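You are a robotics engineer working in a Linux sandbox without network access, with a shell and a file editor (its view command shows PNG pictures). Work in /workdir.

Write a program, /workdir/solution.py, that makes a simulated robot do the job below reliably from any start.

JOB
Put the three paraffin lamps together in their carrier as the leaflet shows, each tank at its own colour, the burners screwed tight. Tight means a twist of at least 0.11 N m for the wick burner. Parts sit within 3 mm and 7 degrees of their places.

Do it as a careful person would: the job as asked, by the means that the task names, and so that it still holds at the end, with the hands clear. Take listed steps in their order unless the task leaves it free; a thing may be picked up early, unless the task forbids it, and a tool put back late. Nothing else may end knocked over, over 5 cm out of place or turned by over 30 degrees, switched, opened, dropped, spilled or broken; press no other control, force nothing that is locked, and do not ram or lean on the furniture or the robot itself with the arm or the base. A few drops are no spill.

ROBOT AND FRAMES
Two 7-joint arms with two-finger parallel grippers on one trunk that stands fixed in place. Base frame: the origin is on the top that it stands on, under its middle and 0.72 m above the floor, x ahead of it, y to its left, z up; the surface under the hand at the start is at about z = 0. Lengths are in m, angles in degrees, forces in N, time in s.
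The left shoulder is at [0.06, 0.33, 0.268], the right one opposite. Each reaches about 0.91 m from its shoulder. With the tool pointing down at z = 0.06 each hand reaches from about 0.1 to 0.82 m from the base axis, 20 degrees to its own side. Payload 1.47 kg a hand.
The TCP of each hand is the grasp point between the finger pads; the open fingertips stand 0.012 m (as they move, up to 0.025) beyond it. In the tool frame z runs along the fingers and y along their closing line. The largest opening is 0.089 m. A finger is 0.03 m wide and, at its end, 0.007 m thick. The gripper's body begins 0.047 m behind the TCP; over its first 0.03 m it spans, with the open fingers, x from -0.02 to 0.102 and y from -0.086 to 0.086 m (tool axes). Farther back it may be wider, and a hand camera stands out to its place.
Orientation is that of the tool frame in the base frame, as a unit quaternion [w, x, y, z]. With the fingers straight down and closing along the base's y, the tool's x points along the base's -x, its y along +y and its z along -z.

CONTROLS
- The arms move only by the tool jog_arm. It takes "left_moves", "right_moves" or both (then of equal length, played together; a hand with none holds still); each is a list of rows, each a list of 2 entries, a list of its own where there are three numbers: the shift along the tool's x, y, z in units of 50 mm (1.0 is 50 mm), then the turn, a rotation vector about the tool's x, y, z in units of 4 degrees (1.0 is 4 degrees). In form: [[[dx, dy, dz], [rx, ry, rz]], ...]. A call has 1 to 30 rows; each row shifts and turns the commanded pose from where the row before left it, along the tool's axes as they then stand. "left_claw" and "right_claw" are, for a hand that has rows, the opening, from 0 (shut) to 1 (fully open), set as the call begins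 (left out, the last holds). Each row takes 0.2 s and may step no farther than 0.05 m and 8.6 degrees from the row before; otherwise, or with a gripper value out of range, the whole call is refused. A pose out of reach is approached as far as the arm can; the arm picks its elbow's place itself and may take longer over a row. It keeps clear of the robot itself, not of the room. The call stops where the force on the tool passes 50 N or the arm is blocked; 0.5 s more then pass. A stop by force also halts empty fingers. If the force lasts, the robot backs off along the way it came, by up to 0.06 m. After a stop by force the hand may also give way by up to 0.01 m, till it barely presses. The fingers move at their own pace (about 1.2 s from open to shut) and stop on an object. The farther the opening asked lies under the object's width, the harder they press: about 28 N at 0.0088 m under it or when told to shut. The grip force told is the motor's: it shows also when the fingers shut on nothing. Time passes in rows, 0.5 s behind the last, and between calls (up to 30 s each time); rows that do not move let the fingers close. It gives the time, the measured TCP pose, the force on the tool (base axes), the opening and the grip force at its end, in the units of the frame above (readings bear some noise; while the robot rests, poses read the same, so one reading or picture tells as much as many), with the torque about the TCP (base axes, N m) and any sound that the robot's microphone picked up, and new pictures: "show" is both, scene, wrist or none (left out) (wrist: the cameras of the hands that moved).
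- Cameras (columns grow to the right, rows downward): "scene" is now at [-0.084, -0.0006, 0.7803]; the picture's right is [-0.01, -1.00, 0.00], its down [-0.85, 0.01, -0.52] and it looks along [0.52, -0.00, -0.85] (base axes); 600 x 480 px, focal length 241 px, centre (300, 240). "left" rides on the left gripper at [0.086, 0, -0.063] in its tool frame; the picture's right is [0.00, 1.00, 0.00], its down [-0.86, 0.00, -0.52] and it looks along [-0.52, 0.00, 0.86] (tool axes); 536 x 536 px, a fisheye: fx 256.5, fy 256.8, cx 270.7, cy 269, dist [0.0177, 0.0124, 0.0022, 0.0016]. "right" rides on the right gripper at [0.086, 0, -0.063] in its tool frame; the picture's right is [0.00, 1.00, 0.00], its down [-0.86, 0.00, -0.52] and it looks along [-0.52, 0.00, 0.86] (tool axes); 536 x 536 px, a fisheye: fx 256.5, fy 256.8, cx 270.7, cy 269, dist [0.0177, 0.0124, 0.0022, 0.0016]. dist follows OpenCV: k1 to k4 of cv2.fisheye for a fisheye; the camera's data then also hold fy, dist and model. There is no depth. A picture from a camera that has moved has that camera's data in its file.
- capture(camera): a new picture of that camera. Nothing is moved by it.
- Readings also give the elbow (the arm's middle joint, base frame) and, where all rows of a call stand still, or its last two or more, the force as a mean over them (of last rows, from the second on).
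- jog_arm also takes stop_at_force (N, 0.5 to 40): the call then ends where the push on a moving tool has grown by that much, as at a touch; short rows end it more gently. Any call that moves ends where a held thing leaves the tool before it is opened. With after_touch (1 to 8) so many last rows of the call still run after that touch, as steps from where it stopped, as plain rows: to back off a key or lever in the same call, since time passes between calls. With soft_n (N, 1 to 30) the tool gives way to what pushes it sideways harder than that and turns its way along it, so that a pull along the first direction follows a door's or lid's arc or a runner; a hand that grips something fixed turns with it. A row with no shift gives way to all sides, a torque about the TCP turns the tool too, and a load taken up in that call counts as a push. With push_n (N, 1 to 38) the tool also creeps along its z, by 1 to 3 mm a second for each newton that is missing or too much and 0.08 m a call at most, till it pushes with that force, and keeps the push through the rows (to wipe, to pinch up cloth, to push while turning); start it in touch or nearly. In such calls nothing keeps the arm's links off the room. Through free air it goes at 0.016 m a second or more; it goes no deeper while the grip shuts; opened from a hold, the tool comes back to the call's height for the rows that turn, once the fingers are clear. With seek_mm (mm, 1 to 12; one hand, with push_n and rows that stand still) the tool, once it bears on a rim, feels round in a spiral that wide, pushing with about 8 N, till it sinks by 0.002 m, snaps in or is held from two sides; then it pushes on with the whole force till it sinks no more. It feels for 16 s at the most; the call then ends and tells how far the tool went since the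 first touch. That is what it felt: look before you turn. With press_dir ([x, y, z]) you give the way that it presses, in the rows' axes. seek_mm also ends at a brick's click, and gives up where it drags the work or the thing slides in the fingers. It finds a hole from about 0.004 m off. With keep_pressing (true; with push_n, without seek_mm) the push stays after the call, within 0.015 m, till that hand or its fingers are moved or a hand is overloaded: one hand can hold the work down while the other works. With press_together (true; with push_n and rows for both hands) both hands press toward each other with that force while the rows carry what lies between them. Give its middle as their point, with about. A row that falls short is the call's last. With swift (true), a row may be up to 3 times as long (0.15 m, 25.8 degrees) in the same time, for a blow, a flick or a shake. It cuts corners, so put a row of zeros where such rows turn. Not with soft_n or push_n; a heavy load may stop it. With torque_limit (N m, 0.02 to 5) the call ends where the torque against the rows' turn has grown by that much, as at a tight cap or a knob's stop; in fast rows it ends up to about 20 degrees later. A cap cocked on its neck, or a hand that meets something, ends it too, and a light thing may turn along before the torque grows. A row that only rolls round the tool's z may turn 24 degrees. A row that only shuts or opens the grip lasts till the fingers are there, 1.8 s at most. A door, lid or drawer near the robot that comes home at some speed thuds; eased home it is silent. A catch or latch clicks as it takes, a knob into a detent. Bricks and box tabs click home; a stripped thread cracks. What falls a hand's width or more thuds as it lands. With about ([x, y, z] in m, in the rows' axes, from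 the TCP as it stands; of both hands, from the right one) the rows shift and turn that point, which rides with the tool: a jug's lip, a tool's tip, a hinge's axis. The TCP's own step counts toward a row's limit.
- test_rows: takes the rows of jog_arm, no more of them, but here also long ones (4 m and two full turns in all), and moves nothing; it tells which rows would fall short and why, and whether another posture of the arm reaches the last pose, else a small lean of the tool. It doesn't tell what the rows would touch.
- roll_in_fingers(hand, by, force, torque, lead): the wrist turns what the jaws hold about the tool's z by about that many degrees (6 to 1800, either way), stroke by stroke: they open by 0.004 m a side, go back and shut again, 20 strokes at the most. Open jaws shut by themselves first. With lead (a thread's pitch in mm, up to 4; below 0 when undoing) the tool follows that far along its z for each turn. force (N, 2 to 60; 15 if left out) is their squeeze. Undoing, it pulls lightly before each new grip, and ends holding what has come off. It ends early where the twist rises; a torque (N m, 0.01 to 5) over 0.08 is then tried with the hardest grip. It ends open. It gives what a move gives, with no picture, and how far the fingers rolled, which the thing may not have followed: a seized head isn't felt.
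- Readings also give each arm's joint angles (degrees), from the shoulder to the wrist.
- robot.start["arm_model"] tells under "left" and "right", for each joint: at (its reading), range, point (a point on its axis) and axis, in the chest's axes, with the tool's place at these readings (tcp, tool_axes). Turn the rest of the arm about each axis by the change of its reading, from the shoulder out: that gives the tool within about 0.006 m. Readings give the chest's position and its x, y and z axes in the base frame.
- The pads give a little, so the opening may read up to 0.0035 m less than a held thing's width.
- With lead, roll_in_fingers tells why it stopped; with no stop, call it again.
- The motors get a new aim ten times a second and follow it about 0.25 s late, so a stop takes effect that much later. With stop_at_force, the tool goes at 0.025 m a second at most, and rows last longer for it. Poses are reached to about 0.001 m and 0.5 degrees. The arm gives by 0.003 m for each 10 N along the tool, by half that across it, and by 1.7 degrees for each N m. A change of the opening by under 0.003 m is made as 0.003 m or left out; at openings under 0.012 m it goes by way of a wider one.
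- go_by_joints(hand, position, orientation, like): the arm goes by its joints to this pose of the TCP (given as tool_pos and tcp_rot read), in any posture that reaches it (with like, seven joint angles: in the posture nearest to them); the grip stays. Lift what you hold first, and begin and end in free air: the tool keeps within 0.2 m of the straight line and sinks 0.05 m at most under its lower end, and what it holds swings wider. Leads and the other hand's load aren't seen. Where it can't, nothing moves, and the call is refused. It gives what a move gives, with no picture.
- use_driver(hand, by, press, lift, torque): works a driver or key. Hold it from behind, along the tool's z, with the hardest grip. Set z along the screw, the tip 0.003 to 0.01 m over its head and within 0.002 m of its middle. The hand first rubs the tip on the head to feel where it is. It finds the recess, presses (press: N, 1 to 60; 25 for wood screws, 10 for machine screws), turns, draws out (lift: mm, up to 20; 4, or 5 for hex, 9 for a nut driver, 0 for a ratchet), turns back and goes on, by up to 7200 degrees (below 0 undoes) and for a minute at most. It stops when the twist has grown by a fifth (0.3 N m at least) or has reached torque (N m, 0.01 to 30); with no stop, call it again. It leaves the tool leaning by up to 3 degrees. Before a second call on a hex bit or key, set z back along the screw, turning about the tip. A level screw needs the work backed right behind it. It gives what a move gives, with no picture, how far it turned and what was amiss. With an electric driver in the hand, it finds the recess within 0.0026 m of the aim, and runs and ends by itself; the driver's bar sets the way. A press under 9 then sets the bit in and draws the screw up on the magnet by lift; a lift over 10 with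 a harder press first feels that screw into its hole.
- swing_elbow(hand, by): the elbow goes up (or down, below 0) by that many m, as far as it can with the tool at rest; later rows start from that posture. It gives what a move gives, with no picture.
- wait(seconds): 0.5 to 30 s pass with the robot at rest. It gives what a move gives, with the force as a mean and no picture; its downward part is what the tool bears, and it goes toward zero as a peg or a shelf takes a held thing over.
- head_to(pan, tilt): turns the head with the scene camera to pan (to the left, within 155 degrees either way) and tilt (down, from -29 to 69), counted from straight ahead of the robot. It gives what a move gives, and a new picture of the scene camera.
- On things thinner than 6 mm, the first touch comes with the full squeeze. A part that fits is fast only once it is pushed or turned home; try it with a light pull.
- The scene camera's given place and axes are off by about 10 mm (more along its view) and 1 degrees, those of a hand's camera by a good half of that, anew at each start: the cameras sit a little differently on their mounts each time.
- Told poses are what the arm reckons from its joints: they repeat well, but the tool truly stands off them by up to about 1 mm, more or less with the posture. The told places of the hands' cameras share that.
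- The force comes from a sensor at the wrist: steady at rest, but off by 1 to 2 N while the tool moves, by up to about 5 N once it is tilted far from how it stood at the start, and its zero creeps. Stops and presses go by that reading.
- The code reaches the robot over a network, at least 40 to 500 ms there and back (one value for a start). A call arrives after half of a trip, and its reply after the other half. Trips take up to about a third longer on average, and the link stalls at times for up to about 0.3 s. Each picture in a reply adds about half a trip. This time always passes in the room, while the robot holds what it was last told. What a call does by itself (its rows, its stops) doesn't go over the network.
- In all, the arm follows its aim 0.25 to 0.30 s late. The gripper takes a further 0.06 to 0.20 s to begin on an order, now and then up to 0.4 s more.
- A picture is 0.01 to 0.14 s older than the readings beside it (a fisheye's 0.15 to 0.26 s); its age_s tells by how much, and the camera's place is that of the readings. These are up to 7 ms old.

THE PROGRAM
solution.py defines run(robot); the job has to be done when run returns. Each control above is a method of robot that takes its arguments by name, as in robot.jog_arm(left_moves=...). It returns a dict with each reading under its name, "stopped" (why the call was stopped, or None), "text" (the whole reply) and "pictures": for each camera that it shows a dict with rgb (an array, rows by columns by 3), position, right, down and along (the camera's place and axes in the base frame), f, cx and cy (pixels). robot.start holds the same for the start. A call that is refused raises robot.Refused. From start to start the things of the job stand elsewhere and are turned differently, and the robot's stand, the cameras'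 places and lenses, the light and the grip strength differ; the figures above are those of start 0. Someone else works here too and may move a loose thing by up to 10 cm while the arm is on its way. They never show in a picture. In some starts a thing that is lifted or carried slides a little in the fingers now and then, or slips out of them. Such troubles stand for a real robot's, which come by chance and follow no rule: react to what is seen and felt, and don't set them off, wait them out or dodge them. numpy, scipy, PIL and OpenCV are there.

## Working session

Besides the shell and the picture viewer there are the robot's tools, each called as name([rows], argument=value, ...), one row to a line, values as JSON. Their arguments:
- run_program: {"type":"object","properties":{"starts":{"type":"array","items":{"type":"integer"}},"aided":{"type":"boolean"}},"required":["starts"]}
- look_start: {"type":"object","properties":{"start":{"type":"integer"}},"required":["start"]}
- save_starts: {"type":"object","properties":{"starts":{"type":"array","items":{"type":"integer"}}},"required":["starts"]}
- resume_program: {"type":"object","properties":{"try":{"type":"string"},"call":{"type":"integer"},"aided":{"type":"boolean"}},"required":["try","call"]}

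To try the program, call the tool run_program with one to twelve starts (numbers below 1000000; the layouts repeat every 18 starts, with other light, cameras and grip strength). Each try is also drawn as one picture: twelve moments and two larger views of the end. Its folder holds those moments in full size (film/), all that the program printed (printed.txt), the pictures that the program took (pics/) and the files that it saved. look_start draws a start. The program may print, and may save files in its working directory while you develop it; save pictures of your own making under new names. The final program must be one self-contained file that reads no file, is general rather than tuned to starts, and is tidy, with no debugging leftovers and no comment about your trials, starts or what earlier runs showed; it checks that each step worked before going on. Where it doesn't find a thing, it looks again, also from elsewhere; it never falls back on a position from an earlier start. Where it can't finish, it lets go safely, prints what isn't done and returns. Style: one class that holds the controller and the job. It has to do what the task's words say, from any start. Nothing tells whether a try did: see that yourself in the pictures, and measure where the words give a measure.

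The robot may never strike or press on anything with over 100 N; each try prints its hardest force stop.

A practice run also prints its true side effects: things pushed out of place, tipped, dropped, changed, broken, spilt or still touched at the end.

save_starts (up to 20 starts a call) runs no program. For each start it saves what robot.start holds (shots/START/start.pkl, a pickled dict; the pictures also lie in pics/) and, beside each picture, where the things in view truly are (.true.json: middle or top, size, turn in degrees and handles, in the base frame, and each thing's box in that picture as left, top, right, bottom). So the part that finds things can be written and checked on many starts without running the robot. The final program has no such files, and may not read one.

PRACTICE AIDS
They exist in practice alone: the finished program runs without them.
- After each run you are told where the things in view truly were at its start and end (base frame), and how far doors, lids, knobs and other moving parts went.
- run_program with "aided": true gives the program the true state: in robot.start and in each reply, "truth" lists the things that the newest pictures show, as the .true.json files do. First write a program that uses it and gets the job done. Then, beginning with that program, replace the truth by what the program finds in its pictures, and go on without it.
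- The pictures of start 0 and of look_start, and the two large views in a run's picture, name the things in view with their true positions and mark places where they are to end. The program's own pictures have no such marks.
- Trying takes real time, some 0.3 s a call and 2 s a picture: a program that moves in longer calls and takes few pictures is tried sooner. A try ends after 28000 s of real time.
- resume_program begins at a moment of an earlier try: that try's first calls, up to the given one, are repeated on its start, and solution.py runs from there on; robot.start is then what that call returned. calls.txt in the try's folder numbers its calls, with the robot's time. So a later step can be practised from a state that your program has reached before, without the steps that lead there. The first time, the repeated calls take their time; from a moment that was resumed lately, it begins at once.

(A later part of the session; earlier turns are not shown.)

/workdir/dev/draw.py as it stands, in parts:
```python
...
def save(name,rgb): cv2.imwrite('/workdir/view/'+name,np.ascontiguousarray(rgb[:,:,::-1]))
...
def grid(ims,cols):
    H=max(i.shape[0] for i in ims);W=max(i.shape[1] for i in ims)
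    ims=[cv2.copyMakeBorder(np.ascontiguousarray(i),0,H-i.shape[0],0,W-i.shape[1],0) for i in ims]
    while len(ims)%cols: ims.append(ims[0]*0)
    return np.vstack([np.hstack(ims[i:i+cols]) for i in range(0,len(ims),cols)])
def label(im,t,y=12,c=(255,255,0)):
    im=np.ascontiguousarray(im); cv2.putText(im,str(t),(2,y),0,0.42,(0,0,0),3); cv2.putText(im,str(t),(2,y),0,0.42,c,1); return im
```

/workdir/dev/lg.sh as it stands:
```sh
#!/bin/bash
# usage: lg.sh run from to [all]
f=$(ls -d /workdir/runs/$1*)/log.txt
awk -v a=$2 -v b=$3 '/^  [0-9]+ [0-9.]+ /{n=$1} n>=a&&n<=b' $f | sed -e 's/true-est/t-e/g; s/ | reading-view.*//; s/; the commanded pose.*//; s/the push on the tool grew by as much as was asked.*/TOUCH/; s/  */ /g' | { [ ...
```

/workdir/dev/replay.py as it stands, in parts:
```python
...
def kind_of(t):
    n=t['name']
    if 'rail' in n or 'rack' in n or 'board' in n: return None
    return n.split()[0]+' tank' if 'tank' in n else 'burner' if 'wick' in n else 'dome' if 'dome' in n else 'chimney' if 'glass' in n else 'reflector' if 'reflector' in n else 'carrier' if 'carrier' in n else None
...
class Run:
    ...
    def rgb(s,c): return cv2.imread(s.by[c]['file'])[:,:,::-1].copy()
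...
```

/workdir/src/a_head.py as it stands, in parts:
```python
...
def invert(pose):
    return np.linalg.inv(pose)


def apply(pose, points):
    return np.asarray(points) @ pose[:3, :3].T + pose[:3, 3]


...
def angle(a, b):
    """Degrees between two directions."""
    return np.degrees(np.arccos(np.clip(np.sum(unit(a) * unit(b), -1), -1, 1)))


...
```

View /workdir/view/a.png

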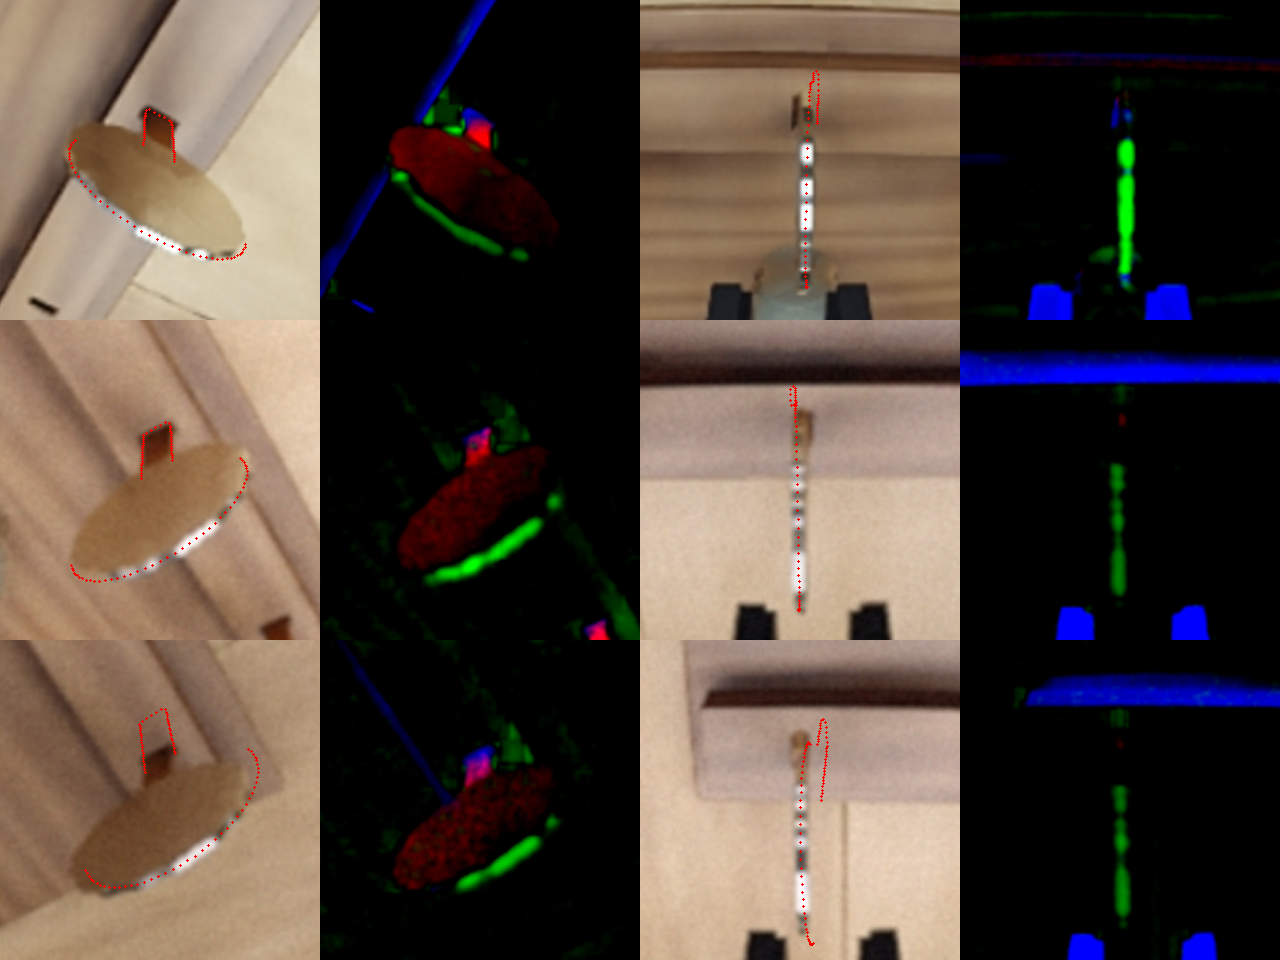

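```bash
cd /workdir; export OMP_NUM_THREADS=1 OPENBLAS_NUM_THREADS=1; python - <<'E'
exec(open('/workdir/dev/replay.py').read())
for n in (37,47,49,39,50,51):
    R=Run(f'013_start{n}'); hist={}
    for a in R.snaps:
        tanks=[t for t in a['truth'] if 'tank' in t['name']]
        for t in a['truth']:
            if kind_of(t)=='reflector' and 0.078<t['centre'][2]<0.086:
                for k in tanks:
                    d=np.array(t['centre'])-k['centre']
                    if np.hypot(d[0]-.027,d[1])<.01:
                        h=hist.setdefault(k['name'][:3],[]); e=(t['tilt'],round(d[0]*1e3-26.7,1),round(d[1]*1e3),t['yaw'])
                        if not h or h[-1][1][0]!=e[0]: h.append((a['call'],e))
    print(n,hist)
E
for n in 37 49; do grep -B3 -A3 'LOWER reflector' runs/013_start$n/log.txt | grep -v BASE | sed -e 's/true-est/t-e/; s/stopped in row.*//; s/\[[-0-9, ]*\] w/w/; s/| reading-view//'| cut -c1-170 | grep -v -e "show" -e "^--"; done
```

```text
37 {'red': [(287, (0, np.float64(0.3), 0, -90.0)), (334, (5, np.float64(3.3), 0, -90.0))], 'gre': [(303, (0, np.float64(0.3), 0, -90.0)), (353, (5, np.float64(3.3), 0, -91.0))], 'blu': [(319, (0, np.float64(0.3), 0, -89.0)), (379, (5, np.float64(2.3), -1, -91.0))]}
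47 {'red': [(246, (0, np.float64(0.3), 0, -90.0))], 'gre': [(263, (0, np.float64(0.3), 0, -90.0))], 'blu': [(277, (0, np.float64(0.3), 0, -90.0))]}
49 {'red': [(264, (0, np.float64(0.3), 0, 90.0))], 'gre': [(281, (5, np.float64(3.3), 1, -88.0))], 'blu': [(306, (0, np.float64(0.3), 0, -90.0))]}
39 {'red': [(253, (0, np.float64(-0.7), 1, -88.0))], 'gre': [(344, (0, np.float64(0.3), 1, -89.0))]}
50 {'red': [(256, (5, np.float64(2.3), 0, -90.0))], 'gre': [(272, (0, np.float64(-0.7), 0, -90.0))]}
51 {'red': [(328, (0, np.float64(-0.7), 1, 91.0))], 'gre': [(353, (0, np.float64(0.3), 0, -90.0))]}
HELD reflector prior: t-e [-0.7 -0.4 -0.7] tilt 1/0.1 yaw -90/-89.7 | moved [0.0 -0.0 0.2] foot [0.0 -0.0 0.2] like 0.02  [-0.3 -0.1 -0.4]<0.0 -0.1 0.1>
  283 787.2 jog_ r [0.338, 0.0618, 0.1443] w 0.0032 F [0.7, 0.0, -0.8]    
  284 789.5 jog_ r [0.3383, 0.0621, 0.1199] w 0.0032 F [0.4, 0.1, 0.9] {'stop_at_force': 5}  
LOWER reflector gap -0.4 off [0.4 0.2] t-e [-0.3 -0.2 0.9] tilt 1/0.1 yaw -89/-89.8
  285 790.5 jog_ r [0.3384, 0.0618, 0.1197] w 0.0127 F [0.6, -0.3, -0.2] {'right_claw': 0.148}   
  286 791.8 jog_ r [0.338, 0.0614, 0.1798] w 0.0127 F [0.5, -0.2, -0.2]    
HELD reflector prior: t-e [-2.0 -0.4 -0.5] tilt 2/0.1 yaw -90/-90.3 | moved [0.0 -0.0 -0.0] foot [0.0 -0.0 -0.0] like 0.01  [-0.9 0.1 -0.3]<0.1 -0.0 0.1>
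  299 815.9 jog_ r [0.3364, -0.0344, 0.1432] w 0.0032 F [0.8, 0.1, -0.5]    
  300 818.1 jog_ r [0.3378, -0.0344, 0.12] w 0.0032 F [0.9, 0.3, 0.8] {'stop_at_force': 5}  
LOWER reflector gap -0.1 off [0.7 -0.0] t-e [0.2 -1.0 0.6] tilt 2/0.1 yaw -90/-89.8
  301 819.2 jog_ r [0.3378, -0.0344, 0.12] w 0.0127 F [0.9, -0.1, -0.5] {'right_claw': 0.148}   
  302 820.5 jog_ r [0.3377, -0.0345, 0.1798] w 0.0127 F [0.8, -0.3, -0.7]    
HELD reflector prior: t-e [-3.7 -0.1 -0.9] tilt 0/0.2 yaw -89/-89.7 | moved [0.0 -0.0 -0.0] foot [0.0 -0.0 -0.0] like 0.04  [-0.7 0.1 -0.1]<-0.0 -0.1 -0.0>
  315 841.7 jog_ r [0.3375, -0.1318, 0.1443] w 0.0032 F [0.7, -0.1, -0.9]    
  316 843.8 jog_ r [0.3371, -0.1313, 0.1198] w 0.0032 F [1.0, 1.6, 0.9] {'stop_at_force': 5}  
LOWER reflector gap -0.3 off [0.5 0.9] t-e [-0.3 -2.9 0.8] tilt 0/0.4 yaw -89/-89.7
  317 845.5 jog_ r [0.337, -0.1319, 0.1199] w 0.0127 F [0.8, 0.0, 0.0] {'right_claw': 0.148}   
  318 846.8 jog_ r [0.3369, -0.132, 0.1794] w 0.0127 F [0.9, 0.0, -0.5]    
HELD reflector prior: t-e [-0.9 0.1 -1.4] tilt 1/0.2 yaw 90/-269.8 | moved [0.0 -0.0 0.2] foot [0.0 -0.0 0.2] like 0.13  [0.6 -0.0 -0.1]<-0.1 -0.0 -0.1>
  260 683.9 jog_ r [0.2883, 0.2125, 0.1452] w 0.0032 F [0.1, 0.0, -0.7]    
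  261 686.0 jog_ r [0.2872, 0.2123, 0.1192] w 0.0032 F [-0.2, 0.4, 0.8] {'stop_at_force': 5}  
LOWER reflector gap -1.1 off [-0.3 -0.2] t-e [0.6 -2.3 1.6] tilt 1/0.4 yaw 90/-269.7
  262 687.2 jog_ r [0.2882, 0.2125, 0.1192] w 0.0127 F [0.0, 0.1, -0.3] {'right_claw': 0.148}   
  263 688.4 jog_ r [0.2877, 0.2123, 0.1792] w 0.0127 F [0.0, 0.1, -0.5]    
HELD reflector prior: t-e [0.8 0.7 4.6] tilt 1/0.1 yaw -90/-89.9 | moved [-0.0 0.0 -0.2] foot [-0.1 0.0 -0.2] like 0.14  [1.0 -0.2 -0.3]<-0.1 -0.0 -0.0>
  277 711.8 jog_ r [0.288, 0.1146, 0.144] w 0.0032 F [-0.1, 0.2, -0.7]    
  278 713.6 jog_ r [0.2876, 0.1149, 0.1256] w 0.0032 F [-0.2, 0.0, 0.1] {'stop_at_force': 5}  
LOWER reflector gap 5.2 off [-0.0 0.6] t-e [0.4 -0.2 -4.7] tilt 1/0.3 yaw -90/-89.6
  279 714.7 jog_ r [0.2876, 0.1148, 0.1255] w 0.0127 F [-0.1, -0.2, -0.3] {'right_claw': 0.148}   
  280 715.9 jog_ r [0.2877, 0.1143, 0.186] w 0.0127 F [-0.1, 0.0, -0.3]    
HELD reflector prior: t-e [2.2 -0.3 -0.7] tilt 3/0.1 yaw -90/-90.2 | moved [0.0 0.0 -0.0] foot [0.0 0.0 -0.0] like 0.11  [0.7 -0.1 0.1]<0.1 0.0 -0.1>
  302 753.1 jog_ l [0.2887, 0.0212, 0.1444] w 0.0028 F [0.0, -0.1, 0.1]    
  303 755.1 jog_ l [0.2887, 0.0218, 0.1196] w 0.0028 F [0.2, 0.0, 0.2] {'stop_at_force': 5}  
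LOWER reflector gap -0.7 off [0.4 0.2] t-e [0.3 1.7 1.2] tilt 3/0.3 yaw -90/-89.6
  304 756.1 jog_ l [0.2876, 0.0214, 0.1195] w 0.0127 F [0.1, 0.0, 0.1] {'left_claw': 0.144}   
  305 757.4 jog_ l [0.2879, 0.0217, 0.1796] w 0.0127 F [0.2, 0.0, 0.2]    
```

```bash
cd /workdir; dev/lg.sh 013_start37 320 381 | cut -c1-150; echo; dev/lg.sh 013_start49 335 395 | grep -v -e PLAN -e BASE | cut -c1-150;  echo; dev/lg.sh 013_start47 280 395 | grep -v -e PLAN -e BASE | cut -c1-150
```

```text
IDENT chimney 0.79 t-e [-0.2 -0.3 -0.9] tilt 0/0.0 yaw 164/-90.0
PLAN chimney [ 0.419 -0.343 0.049] tilt 0 ('right', 'pitch', 0, 'cost 2.6', True, True) cpu 0.2
GRASP True 0.03 [0.2 0.0 -0.2]<0.0 0.1 0.0> t-e [-0.4 -0.2 0.9] tilt 0/0.1 yaw 164/-90.1
BASE burner True [-0.1 -1.2 0.0]<0.0 0.0 -0.0> like 0.45 t-e [-2.0 0.8 -0.0] tilt 0/0.0 yaw -79/-29.6
HELD chimney prior: t-e [-0.8 -0.0 0.8] tilt 0/0.1 yaw -136/-29.6 | moved [-0.0 -0.0 -0.6] foot [-0.0 -0.0 -0.6] like 0.47
LOWER chimney gap 2.0 off [0.5 0.8] t-e [-0.6 0.2 -2.0] tilt 1/0.2 yaw -135/-29.6
CONFIRM red chimney True [0.8 0.7 -0.0]<-0.1 0.1 0.0> like 0.61 t-e [-0.0 0.8 -0.0] tilt 0/0.0 yaw -135/-29.6
INSTALL green chimney 876.2
PLAN chimney [ 0.35 -0.353 0.048] tilt 0 ('right', 'pitch', 0, 'cost 2.9', True, True) cpu 0.2
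IDENT chimney 0.76 t-e [0.2 -0.6 -0.3] tilt 0/0.0 yaw -91/-90.0
PLAN chimney [ 0.343 -0.352 0.048] tilt 0 ('right', 'pitch', 0, 'cost 2.6', True, True) cpu 0.2
GRASP True 0.0307 [0.0 0.0 -0.4]<-0.0 0.3 0.0> t-e [-0.4 0.6 0.3] tilt 0/0.0 yaw -91/-89.7
BASE burner True [-0.2 1.0 0.0]<0.0 0.0 0.0> like 0.41 t-e [-0.6 0.2 -0.0] tilt 0/0.0 yaw -31/-230.2
HELD chimney prior: t-e [-0.9 0.4 -0.4] tilt 1/0.2 yaw -32/-30.2 | moved [-0.1 -0.1 -1.2] foot [-0.1 -0.1 -1.2] like 0.51
LOWER chimney gap 18.8 off [0.7 0.0] t-e [-0.1 -0.8 -0.9] tilt 0/0.3 yaw -32/-30.3
** rim 346 chimney 19
BASE burner True [0.3 0.8 0.0]<0.0 0.0 0.0> like 0.43 t-e [-0.9 1.0 -0.0] tilt 0/0.0 yaw -31/-230.2
HELD chimney prior: t-e [-1.0 -0.2 0.5] tilt 0/0.2 yaw -32/-30.2 | moved [-0.0 -0.0 -0.3] foot [0.0 -0.0 -0.3] like 0.51
LOWER chimney gap 1.7 off [-0.6 0.5] t-e [0.4 -0.5 -1.8] tilt 0/0.4 yaw -32/-30.3
CONFIRM green chimney True [-0.1 -0.1 -0.0]<0.0 0.0 -160.0> like 0.62 t-e [0.1 -0.0 -0.0] tilt 0/0.0 yaw -31/-230.2
INSTALL blue chimney 908.9
PLAN chimney [ 0.27 -0.567 0.04 ] tilt 0 ('right', 'pitch', -10, 'cost 4.2', True, False) cpu 0.2
IDENT chimney 0.69 t-e [-0.6 -1.1 -0.7] tilt 0/0.0 yaw 150/-90.0
PLAN chimney [ 0.271 -0.567 0.041] tilt 0 ('right', 'pitch', -10, 'cost 3.8', True, False) cpu 0.2
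GRASP True 0.0312 [-0.5 0.0 -0.4]<0.0 -0.4 0.0> t-e [-1.2 0.1 0.9] tilt 0/0.3 yaw 150/-89.8
BASE burner True [1.2 1.0 0.0]<0.0 0.0 -0.0> like 0.32 t-e [-1.9 -1.1 -0.0] tilt 0/0.0 yaw -124/-149.7
HELD chimney prior: t-e [-1.0 -0.1 1.1] tilt 0/0.1 yaw -129/-9.5 | moved [0.0 -0.0 -0.2] foot [0.0 -0.0 -0.2] like 0.53
LOWER chimney gap 18.8 off [-0.1 -0.0] t-e [0.2 -0.2 -0.8] tilt 1/0.1 yaw -129/-9.7
** rim 368 chimney 19
BASE burner True [1.1 0.2 0.0]<0.0 0.0 -0.0> like 0.41 t-e [-2.6 0.7 -0.0] tilt 0/0.0 yaw -124/-149.7
HELD chimney prior: t-e [-1.1 -0.5 0.5] tilt 1/0.3 yaw -129/-9.5 | moved [0.0 0.0 -0.2] foot [0.0 0.0 -0.2] like 0.51
LOWER chimney gap 18.4 off [-0.4 -0.4] t-e [-0.5 -0.1 -0.4] tilt 4/0.5 yaw -129/-9.3
** rim 372 chimney 18
BASE burner True [0.9 0.5 0.0]<0.0 0.0 0.0> like 0.49 t-e [-3.5 0.3 -0.0] tilt 0/0.0 yaw -124/-149.7
HELD chimney prior: t-e [0.1 -1.4 0.3] tilt 4/0.5 yaw -129/-9.3 | moved [0.0 0.0 0.1] foot [0.0 0.0 0.1] like 0.49
LOWER chimney gap 1.6 off [0.5 -0.3] t-e [-0.2 -0.0 -0.7] tilt 3/0.1 yaw -130/-9.9
CONFIRM blue chimney True [-1.5 -0.5 -0.1]<-0.2 -0.2 140.0> like 0.53 t-e [-2.5 1.3 -0.0] tilt 0/0.0 yaw -129/-149.7

GRASP True 0.03 [0.4 0.0 0.1]<-0.0 0.3 -0.0> t-e [0.4 0.1 -0.5] tilt 0/0.1 yaw 125/-90.0
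HELD chimney prior: t-e [1.4 0.5 -0.8] tilt 0/0.1 yaw -154/-9.5 | moved [-0.0 0.1 -0.4] foot [-0.0 0.1 -0.4] like 0.63
LOWER chimney gap 0.2 off [0.1 0.6] t-e [-0.0 0.3 -0.2] tilt 0/0.2 yaw -154/-9.4
CONFIRM green chimney True [-0.0 0.3 0.0]<0.0 -0.0 -160.0> like 0.49 t-e [-0.0 0.7 -0.0] tilt 0/0.0 yaw -154/-209.6
INSTALL blue chimney 828.2
IDENT chimney 0.32 t-e [0.4 0.5 -2.9] tilt 98/98.0 yaw -87/-87.2
** SEARCH 351 {'chimney': 1}
** -> 357 {}
INSTALL blue chimney 848.9
IDENT chimney 0.38 t-e [-0.1 0.1 -2.8] tilt 98/97.7 yaw -87/-86.3
GRASP True 0.0321 [-0.9 0.0 0.0]<0.0 0.0 0.0> t-e [0.8 0.2 1.6] tilt 98/97.7 yaw -87/-87.6
HELD chimney prior: t-e [1.4 0.2 2.3] tilt 1/0.1 yaw 127/-49.8 | moved [0.4 0.0 3.6] foot [0.4 0.0 3.6] like 0.52
LOWER chimney gap -0.3 off [0.3 0.9] t-e [-0.4 -0.8 0.3] tilt 0/0.3 yaw 127/-49.7
INSTALL blue chimney 876.5
IDENT chimney 0.63 t-e [0.0 0.7 0.4] tilt 0/0.0 yaw 127/-90.0
GRASP True 0.0312 [0.0 0.0 0.0]<-0.0 0.1 -0.0> t-e [-0.5 0.5 -0.4] tilt 0/0.1 yaw 127/-90.1
HELD chimney prior: t-e [-0.7 -0.1 -1.5] tilt 1/0.0 yaw -173/-30.1 | moved [-0.1 -0.0 -0.9] foot [-0.1 -0.0 -0.9] like 0.48
LOWER chimney gap 17.6 off [0.1 0.5] t-e [-0.2 -0.7 -0.6] tilt 3/0.1 yaw -173/-30.0
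** rim 386 chimney 18
HELD chimney prior: t-e [0.3 -0.0 -0.4] tilt 3/0.3 yaw -173/-30.1 | moved [-0.1 0.0 -0.8] foot [-0.1 0.0 -0.8] like 0.43
LOWER chimney gap 1.6 off [-0.1 0.5] t-e [-0.1 -1.5 -0.6] tilt 2/0.2 yaw -173/-30.0
CONFIRM blue chimney True [1.2 -0.5 -0.0]<0.2 -0.1 180.0> like 0.38 t-e [-0.2 -2.8 -0.0] tilt 0/0.0 yaw -175/-210.0

IDENT chimney 0.78 t-e [0.1 -0.0 -0.0] tilt 0/0.0 yaw -92/-90.0
GRASP True 0.0304 [-0.0 0.0 0.7]<-0.0 -0.1 0.0> t-e [0.0 0.5 0.0] tilt 1/0.1 yaw -92/-90.3
HELD chimney prior: t-e [-0.8 0.3 -0.2] tilt 1/0.1 yaw -32/-30.0 | moved [-0.0 -0.1 -0.7] foot [-0.0 -0.1 -0.7] like 0.48
LOWER chimney gap 0.7 off [-0.2 0.6] t-e [0.7 0.4 -0.7] tilt 0/0.1 yaw -31/-29.7
CONFIRM red chimney True [-0.5 -0.3 -0.0]<0.1 0.0 -180.0> like 0.61 t-e [0.5 0.9 -0.0] tilt 0/0.0 yaw -30/-209.9
INSTALL green chimney 851.8
IDENT chimney 0.70 t-e [0.3 -0.5 0.6] tilt 0/0.0 yaw -73/-90.0
GRASP True 0.0308 [0.1 0.0 -0.0]<0.0 0.1 0.0> t-e [0.6 0.7 -0.6] tilt 1/0.2 yaw -73/-90.0
HELD chimney prior: t-e [-0.1 -0.2 -0.9] tilt 1/0.1 yaw -13/-29.7 | moved [-0.0 -0.1 -0.7] foot [-0.0 -0.1 -0.7] like 0.52
LOWER chimney gap 0.1 off [-0.4 0.7] t-e [0.5 0.3 -0.1] tilt 0/0.4 yaw -13/-29.8
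CONFIRM green chimney True [0.0 0.6 -0.0]<-0.1 0.0 60.0> like 0.50 t-e [0.6 0.1 -0.0] tilt 0/0.0 yaw -14/-89.8
INSTALL blue chimney 885.2
IDENT chimney 0.72 t-e [0.6 -0.3 -0.1] tilt 0/0.0 yaw 98/-90.0
GRASP True 0.0312 [0.4 0.0 -0.1]<0.0 -0.0 -0.0> t-e [0.3 0.4 0.1] tilt 0/0.0 yaw 98/-90.3
HELD chimney prior: t-e [-0.7 0.0 0.2] tilt 0/0.1 yaw 158/-29.8 | moved [-0.0 -0.1 -0.6] foot [-0.1 -0.1 -0.6] like 0.66
LOWER chimney gap 0.7 off [-0.4 0.6] t-e [0.6 -0.5 -0.8] tilt 0/0.4 yaw 158/-29.9
CONFIRM blue chimney True [-0.6 0.0 -0.0]<-0.1 -0.1 100.0> like 0.73 t-e [0.3 -0.2 -0.1] tilt 0/0.0 yaw 158/-129.8
```

```bash
cd /workdir; echo 44; dev/lg.sh 013_start44 145 163 all | grep -v go_b | cut -c1-170; echo 51; dev/lg.sh 013_start51 88 101 all | cut -c1-200; echo 39;  dev/lg.sh 013_start39 286 290 all | cut -c1-260; dev/lg.sh 013_start39 360 363 all | cut -c1-260; dev/lg.sh 013_start39 0 0 | head -3; grep -m3 -e room -e leaflet runs/013_start39/log.txt
```

```text
44
 145 446.3 jog_ l [0.2564, -0.0347, 0.1503] [35, -5, 27, 136, 2, 49, -6] w 0.0636 F [0.0, 0.0, 0.1] {'show': 'wrist'} 
CONFIRM green burner True [0.9 -0.2 -0.0]<-0.0 -0.0 60.0> like 0.43 t-e [1.1 0.3 -0.0] tilt 0/0.0 yaw 14/-90.4
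INSTALL red burner 446.3
PLAN burner [0.184 0.301 0.029] tilt 62 ('left', 'pitch', 10, 'cost 13.6', True, False) cpu 1.7
 147 450.9 jog_ l [0.1965, 0.294, 0.1203] [16, -46, 4, 171, -1, 75, -11] w 0.0636 F [0.1, 0.0, 0.0] {'show': 'wrist'} 
 151 458.4 jog_ l [0.1901, 0.3743, 0.054] [-16, 28, -41, 147, 34, 91, 152] w 0.0524 F [-1.1, 0.6, 1.5] {'left_claw': 0.587, 'show': 'wrist'} 
IDENT burner 0.55 t-e [-0.4 1.2 -0.6] tilt 62/63.0 yaw 33/-181.1
PLAN burner [0.185 0.301 0.029] tilt 63 ('left', 'pitch', 10, 'cost 13.4', True, False) cpu 1.2
 152 462.7 jog_ l [0.1869, 0.3268, 0.0383] [-14, 28, -37, 154, 41, 85, 151] w 0.0524 F [-1.0, 0.7, 1.4] {'stop_at_force': 8} 
 153 463.9 jog_ l [0.1897, 0.3749, 0.0525] [-17, 29, -40, 147, 35, 91, 152] w 0.0524 F [-1.1, 0.4, 1.6] 
GRASP False 0.0524 False False
** MISSED 153 burner
INSTALL red burner 463.9
PLAN burner [0.185 0.301 0.029] tilt 63 ('left', 'pitch', 10, 'cost 13.4', True, False) cpu 1.8
 157 472.8 jog_ l [0.1991, 0.3009, 0.1199] [4, -45, 3, 170, 5, 75, 4] w 0.0524 F [-0.3, -0.1, -0.1] {'show': 'wrist'} 
 161 479.6 jog_ l [0.1906, 0.3744, 0.0528] [-16, 29, -41, 147, 35, 91, 152] w 0.0524 F [-1.1, 0.6, 1.5] {'left_claw': 0.587, 'show': 'wrist'} 
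IDENT burner 0.61 t-e [0.0 1.0 -0.9] tilt 62/62.5 yaw 33/-181.1
PLAN burner [0.184 0.301 0.03 ] tilt 63 ('left', 'pitch', 10, 'cost 13.2', True, False) cpu 1.0
 162 483.7 jog_ l [0.186, 0.3284, 0.0394] [-13, 28, -38, 154, 40, 86, 150] w 0.0524 F [-1.2, 0.6, 1.5] {'stop_at_force': 8} 
 163 484.8 jog_ l [0.1899, 0.3752, 0.0535] [-16, 28, -42, 147, 35, 91, 152] w 0.0524 F [-0.9, 0.7, 1.6] 
GRASP False 0.0524 False False
** MISSED 163 burner
INSTALL red burner 484.8
PLAN burner [0.184 0.301 0.03 ] tilt 63 ('left', 'pitch', 10, 'cost 13.1', True, False) cpu 1.5
51
 88 184.9 jog_ l [0.2537, -0.1852, 0.0628] [73, 28, -4, 109, 2, 44, 68] w 0.0643 F [0.3, 0.2, 0.6] {'left_claw': 0.72} 
 89 186.3 jog_ l [0.2535, -0.1848, 0.1223] [73, 22, -4, 106, 2, 52, 68] w 0.0643 F [0.6, 0.2, -0.1] 
 90 187.2 jog_ l [0.2535, -0.1853, 0.123] [73, 22, -4, 106, 2, 52, 68] w 0.0643 F [0.7, 0.1, 0.4] {'show': 'wrist'} 
CONFIRM green green tank True [-0.0 0.1 -0.0]<-0.0 0.1 0.1> like 0.60 t-e [0.6 0.2 0.0] tilt 0/0.0 yaw -90/-90.2
INSTALL red tank 187.2
PLAN red tank [0.275 0.238 0.03 ] tilt 0 ('left', 'pitch', 0, 'cost 7.1', True, True) cpu 0.2
 91 190.4 go_b l [0.3377, 0.0491, 0.1668] [47, -10, -2, 138, 0, 52, -30] w 0.0643 F [0.4, 0.7, 0.5] 
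 92 193.3 go_b l [0.2829, 0.243, 0.1244] [22, -41, -1, 170, 0, 52, -128] w 0.0643 F [0.6, 0.2, 0.8] 
 93 194.2 jog_ l [0.283, 0.2428, 0.1246] [22, -41, -1, 170, 0, 52, -128] w 0.0643 F [0.4, 0.3, 0.6] {'show': 'wrist'} 
 94 197.6 go_b l [0.2775, 0.2445, 0.1229] [36, -44, -16, 170, -14, 53, -17] w 0.0643 F [0.6, 0.7, 0.0] 
 95 200.7 go_b l [0.2703, 0.2412, 0.109] [50, -48, -33, 172, -30, 55, 96] w 0.0643 F [0.2, 0.5, 0.4] 
 96 201.9 jog_ l [0.2703, 0.2412, 0.109] [50, -48, -33, 172, -29, 55, 96] w 0.0745 F [0.4, 0.8, 0.5] {'left_claw': 0.833, 'show': 'wrist'} 
IDENT red tank 0.75 t-e [0.1 -0.5 -0.1] tilt 0/0.0 yaw 51/50.7
PLAN red tank [0.274 0.238 0.03 ] tilt 0 ('left', 'pitch', 0, 'cost 6.8', True, True) cpu 0.2
 97 206.4 jog_ l [0.2702, 0.2416, 0.0493] [50, -31, -38, 175, -34, 35, 96] w 0.0745 F [0.7, 0.4, 0.5] {'stop_at_force': 8} 
 98 208.3 jog_ l [0.27, 0.2415, 0.0492] [50, -31, -38, 175, -34, 35, 96] w 0.0643 F [0.1, 0.3, 1.1] {'left_claw': 0.0} 
GRASP True 0.0643 [-0.1 0.0 0.2]<0.0 -0.1 0.0> t-e [-0.3 0.6 0.1] tilt 0/0.0 yaw 51/50.8
 99 209.5 jog_ l [0.271, 0.2416, 0.0669] [50, -37, -37, 175, -34, 42, 96] w 0.068 F [0.3, 1.2, 2.7] stopped in row 3 (left hand): the force on the tool passed its limit at 50 N (the readings are from 
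** STOPPED 99 jog_arm stopped in row 3 (left hand): the force on the tool passed its limit a
 100 211.9 go_b l [0.3511, 0.1314, 0.1376] [48, -16, -10, 150, -17, 46, 35] w 0.0649 F [0.4, 1.0, 0.6] 
 101 214.1 go_b l [0.2602, -0.0895, 0.15] [56, 5, 8, 125, -1, 50, -25] w 0.0649 F [0.4, 1.0, 0.0] 
39
 286 771.8 go_b r [0.2342, -0.278, 0.3199] [-16, -67, 15, 146, 16, 98, -51] w 0.0597 F [-0.1, 0.3, 0.7] 
 287 774.2 go_b r [0.1799, -0.2857, 0.2894] [-12, -71, 5, 152, 14, 106, -127] w 0.0597 F [-0.2, 0.5, 0.7] 
 288 775.2 jog_ r [0.1799, -0.2858, 0.2894] [-12, -71, 5, 152, 14, 106, -127] w 0.0597 F [-0.2, 0.4, 0.7] {'show': 'wrist'} 
 289 777.2 go_b r [0.1865, -0.2895, 0.2947] [-16, -70, 6, 151, 15, 106, -130] w 0.0597 F [-0.4, 0.3, 0.5] OFF [-20, -35, 8, 130, 7, 88, -129] stopped (right hand): the arm was blocked (forearm on something outside)
** STOPPED 289 go_by_joints stopped (right hand): the arm was blocked (forearm on something outsid
** NOROUTE 289 right
[ -11. -25. 4. 131. 2. 74. -157.]
 290 778.9 go_b r [0.2113, -0.3191, 0.4531] [-31, -49, 7, 115, 14, 122, -127] w 0.0597 F [-0.4, 0.4, 0.5] 
 360 913.7 go_b r [0.1797, -0.2857, 0.2896] [-12, -71, 5, 152, 14, 106, -127] w 0.0597 F [0.0, 0.2, 1.1] 
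 361 914.6 jog_ r [0.1797, -0.2857, 0.2897] [-12, -71, 5, 152, 14, 106, -126] w 0.0597 F [0.1, 0.1, 1.1] {'show': 'wrist'} 
 362 915.8 go_b r [0.1867, -0.2895, 0.2944] [-12, -69, 5, 151, 14, 105, -129] w 0.0597 F [-0.4, 0.1, 0.7] OFF [-30, -45, 13, 133, 12, 96, -159] stopped (right hand): the arm was blocked (forearm on something outside)
** STOPPED 362 go_by_joints stopped (right hand): the arm was blocked (forearm on something outsid
** NOROUTE 362 right
[ -11. -25. 4. 131. 2. 74. -157.]
 363 917.0 go_b r [0.1873, -0.2894, 0.3073] [-12, -69, 5, 149, 13, 106, -127] w 0.0597 F [-0.2, 0.1, 0.8] OFF [-19, -42, 10, 118, 13, 113, -135] stopped (right hand): the arm was blocked (forearm on something outside)
** STOPPED 363 go_by_joints stopped (right hand): the arm was blocked (forearm on something outsid
** NOROUTE 363 right
[ -11. -15. 2. 121. 5. 86. -160.]
    room [259.9 114.6 0.0]<0.0 -0.0 -0.1> 0
    leaflet [388.5 114.6 0.1]<0.0 -0.0 0.2> 0
```

```bash
cd /workdir; ls runs/013_start39/film; sed -n '152p' runs/013_start44/calls.txt | cut -c1-900; sed -n '99p' runs/013_start51/calls.txt | cut -c1-700;  grep -A1 '^  99 ' runs/013_start51/log.txt | cut -c100-400; grep  '^  152 ' runs/013_start44/log.txt; python - <<'E'
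exec(open('/workdir/dev/replay.py').read())
R=Run('013_start39'); a=R.by[288]; print(a['reading']['right_elbow'], [t for t in a['truth'] if kind_of(t) is None])
names={}
for a in R.snaps:
    for t in a['truth']:
        if kind_of(t) is None: names.setdefault(t['name'],t)
print(names)
E
```

```text
00_0s.png
01_24s.png
02_49s.png
03_83s.png
04_121s.png
05_154s.png
06_193s.png
07_315s.png
08_448s.png
09_678s.png
10_839s.png
11_988s.png
152 462.7 s jog_arm
99 209.5 s jog_arm
]   stopped in row 3 (left hand): the force on the tool passed its limit at 50 N (the readings are from after the stop); the commanded pose is now the measured one 

  152 462.7 jog_ l [0.1869, 0.3268, 0.0383] [-14, 28, -37, 154, 41, 85, 151] w 0.0524 F [-1.0, 0.7, 1.4] {'stop_at_force': 8}   
[-0.1931, -0.2728, 0.415] []
{'night lamp leaflet': {'name': 'night lamp leaflet', 'centre': [0.485, 0.115, 0.133], 'size': [0.42, 0.193, 0.265], 'yaw': -90.0, 'tilt': 0, 'foot_top_z': [0.0, 0.265]}, 'chimney board': {'name': 'chimney board', 'centre': [0.3, -0.215, 0.013], 'size': [0.204, 0.256, 0.026], 'yaw': -90.0, 'tilt': 0, 'foot_top_z': [0.0, 0.026]}, 'burner board': {'name': 'burner board', 'centre': [0.321, 0.453, 0.019], 'size': [0.204, 0.256, 0.038], 'yaw': -89.0, 'tilt': 0, 'foot_top_z': [0.0, 0.038]}}
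```

```bash
cd /workdir; python - <<'E'
exec(open('/workdir/dev/replay.py').read())
ims=[cv2.imread('runs/013_start39/film/'+f)[:,:,::-1] for f in ('00_0s.png','10_839s.png')]
print(ims[0].shape)
R=Run('013_start39')
best=[]
for a in R.snaps:
    p=a['pic']; d=np.array([-0.2,-0.45,0.4])-p['position']; best.append((angle(d,np.array(p['along'])),a['call']))
best.sort(); print(best[:8])
ims=[cv2.resize(i,(640,480)) for i in ims]+[label(R.rgb(c),c) for _,c in best[:2]]
save('a.png',grid(ims,2))
E
```

```text
(400, 640, 3)
[(np.float64(17.438237691162808), 176), (np.float64(18.677856334656443), 171), (np.float64(52.63379940039225), 274), (np.float64(61.24710653435185), 385), (np.float64(63.37692747490507), 267), (np.float64(64.24589233931559), 57), (np.float64(65.4908635072898), 313), (np.float64(65.6126842915026), 387)]
```

View /workdir/view/a.png

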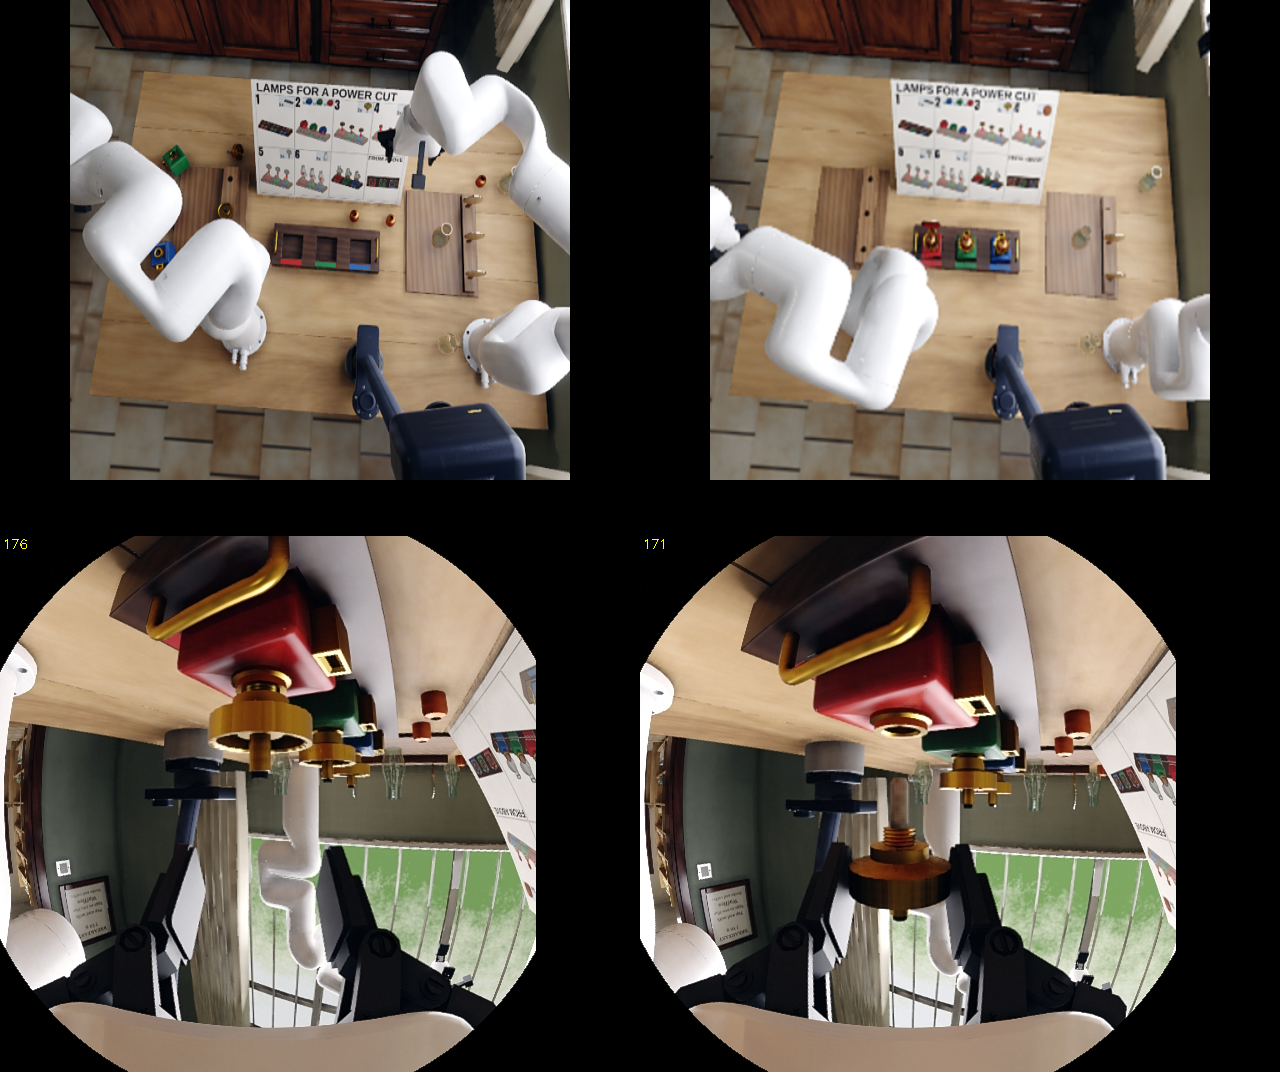

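```bash
cd /workdir; export OMP_NUM_THREADS=1; cat > dev/curt.py <<'E'
exec(open('/workdir/dev/replay.py').read())
C=[]
for d in sorted(glob.glob('runs/013_start*')):
    R=Run(d[5:]); 
    for a in R.snaps:
        room=[t for t in a['things'] if t['kind']=='room']
        if not room: continue
        p=a['pic']; Q=apply(room[0]['pose'],[-0.45,-0.55,0.3]); dd=Q-p['position']; loc=apply(invert(room[0]['pose']),p['position'])
        v=dd@np.array([p['right'],p['down'],p['along']]).T
        if angle(dd,np.array(p['along']))<52 and v[1]<0.45*v[2]: C.append((d[5:],a['call'],round(angle(dd,np.array(p['along']))),loc.round(2).tolist()))
for c in C: print(c)
E
python dev/curt.py
```

```text
('013_start39', 171, 13, [0.05, 0.19, 0.09])
('013_start39', 176, 12, [0.05, 0.2, 0.11])
```

```bash
cd /workdir; dev/lg.sh 013_start51 102 125 all | grep -v go_b | cut -c1-190; python - <<'E'
exec(open('/workdir/dev/replay.py').read())
R=Run('013_start51'); cs=[c for c in R.by if 95<c<113]; print(cs)
save('a.png',grid([label(cv2.resize(R.rgb(c),(420,420)),c) for c in cs[:6]],3))
E
```

```text
 103 216.2 jog_ l [0.2605, -0.0893, 0.0897] [56, 11, 9, 128, -2, 41, -24] w 0.0649 F [0.1, 0.6, 0.4] {'show': 'wrist'} 
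BASE carrier True [-1.1 0.3 0.0]<0.0 0.0 0.3> like 0.64 t-e [1.6 -0.1 -0.0] tilt 0/0.0 yaw -90/-89.9
HELD red tank prior: t-e [-329.0 -11.2 40.5] tilt 0/0.1 yaw 50/-90.2 | moved [0.1 0.0 0.6] foot [0.1 0.0 0.6] like 0.03
 104 217.3 jog_ l [0.2583, -0.0887, 0.0757] [52, 13, 12, 129, -4, 38, -22] w 0.0649 F [0.2, 0.6, 0.3] 
 105 219.2 jog_ l [0.2591, -0.0893, 0.05] [53, 16, 12, 130, -6, 34, -21] w 0.0649 F [0.1, 0.5, 0.6] {'stop_at_force': 12} 
LOWER red tank gap -5.8 off [0.5 -0.6] t-e [13.6 329.4 -0.2] tilt 0/0.4 yaw 50/-89.7
 106 220.5 jog_ l [0.2591, -0.0891, 0.0499] [53, 16, 12, 130, -6, 34, -21] w 0.0748 F [0.3, 0.7, 0.6] {'left_claw': 0.835} 
 107 221.9 jog_ l [0.2589, -0.0891, 0.1108] [52, 8, 13, 128, -3, 43, -23] w 0.0748 F [0.6, 0.6, 0.4] 
 108 222.8 jog_ l [0.2585, -0.0893, 0.1104] [52, 8, 13, 128, -3, 43, -23] w 0.0748 F [0.4, 0.8, 0.5] {'show': 'wrist'} 
 111 228.8 jog_ l [0.2489, -0.0978, 0.1357] [54, 6, 12, 126, -2, 48, 128] w 0.0748 F [1.1, 0.5, 0.5] {'show': 'wrist'} 
IDENT red tank 0.11 t-e [19.5 327.9 -21.1] tilt 0/17.1 yaw 50/-2.2
** SEARCH 111 {'red tank': 1}
 113 232.1 jog_ l [0.2492, -0.0975, 0.2195] [53, 0, 13, 118, 0, 62, 126] w 0.0748 F [0.5, 0.6, -0.1] {'show': 'wrist'} 
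 116 238.8 jog_ l [0.203, -0.1184, 0.2115] [55, 7, 27, 112, -23, 71, -58] w 0.0748 F [0.2, 1.0, 0.4] {'show': 'wrist'} 
** -> 116 {}
CONFIRM red red tank False [3.5 -9.6 17.4]<-18.7 2.9 88.2> like 0.15 t-e [14.0 328.9 -6.0] tilt 0/0.0 yaw 50/-89.9
** confirm 116 red tank False
INSTALL red tank 238.8
PLAN red tank [0.279 0.241 0.028] tilt 0 ('left', 'pitch', 0, 'cost 7.2', True, True) cpu 0.1
 119 244.0 jog_ l [0.2837, 0.2501, 0.1219] [42, -45, -26, 169, -22, 54, -83] w 0.0748 F [0.4, 1.0, 0.7] {'show': 'wrist'} 
 122 250.4 jog_ l [0.2753, 0.245, 0.1069] [50, -46, -34, 171, -30, 54, 93] w 0.0748 F [0.9, 0.3, 0.2] {'left_claw': 0.833, 'show': 'wrist'} 
IDENT red tank 0.77 t-e [0.2 -0.5 0.2] tilt 0/0.0 yaw 50/50.2
PLAN red tank [0.277 0.237 0.03 ] tilt 0 ('left', 'pitch', 0, 'cost 6.6', True, True) cpu 0.2
 123 254.3 jog_ l [0.2728, 0.2407, 0.0491] [50, -30, -38, 175, -34, 35, 95] w 0.0748 F [0.5, 0.8, 0.4] {'stop_at_force': 8} 
 124 256.4 jog_ l [0.2726, 0.2408, 0.0488] [50, -30, -38, 175, -34, 34, 95] w 0.0643 F [-0.1, 0.8, 0.9] {'left_claw': 0.0} 
GRASP True 0.0643 [-0.0 0.0 0.1]<0.0 -0.1 0.0> t-e [0.5 0.5 -0.2] tilt 0/0.0 yaw 50/50.3
 125 257.5 jog_ l [0.2726, 0.24, 0.0991] [51, -45, -34, 172, -30, 52, 95] w 0.0643 F [0.7, 0.7, -1.5] 
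[96, 103, 108, 111]
```

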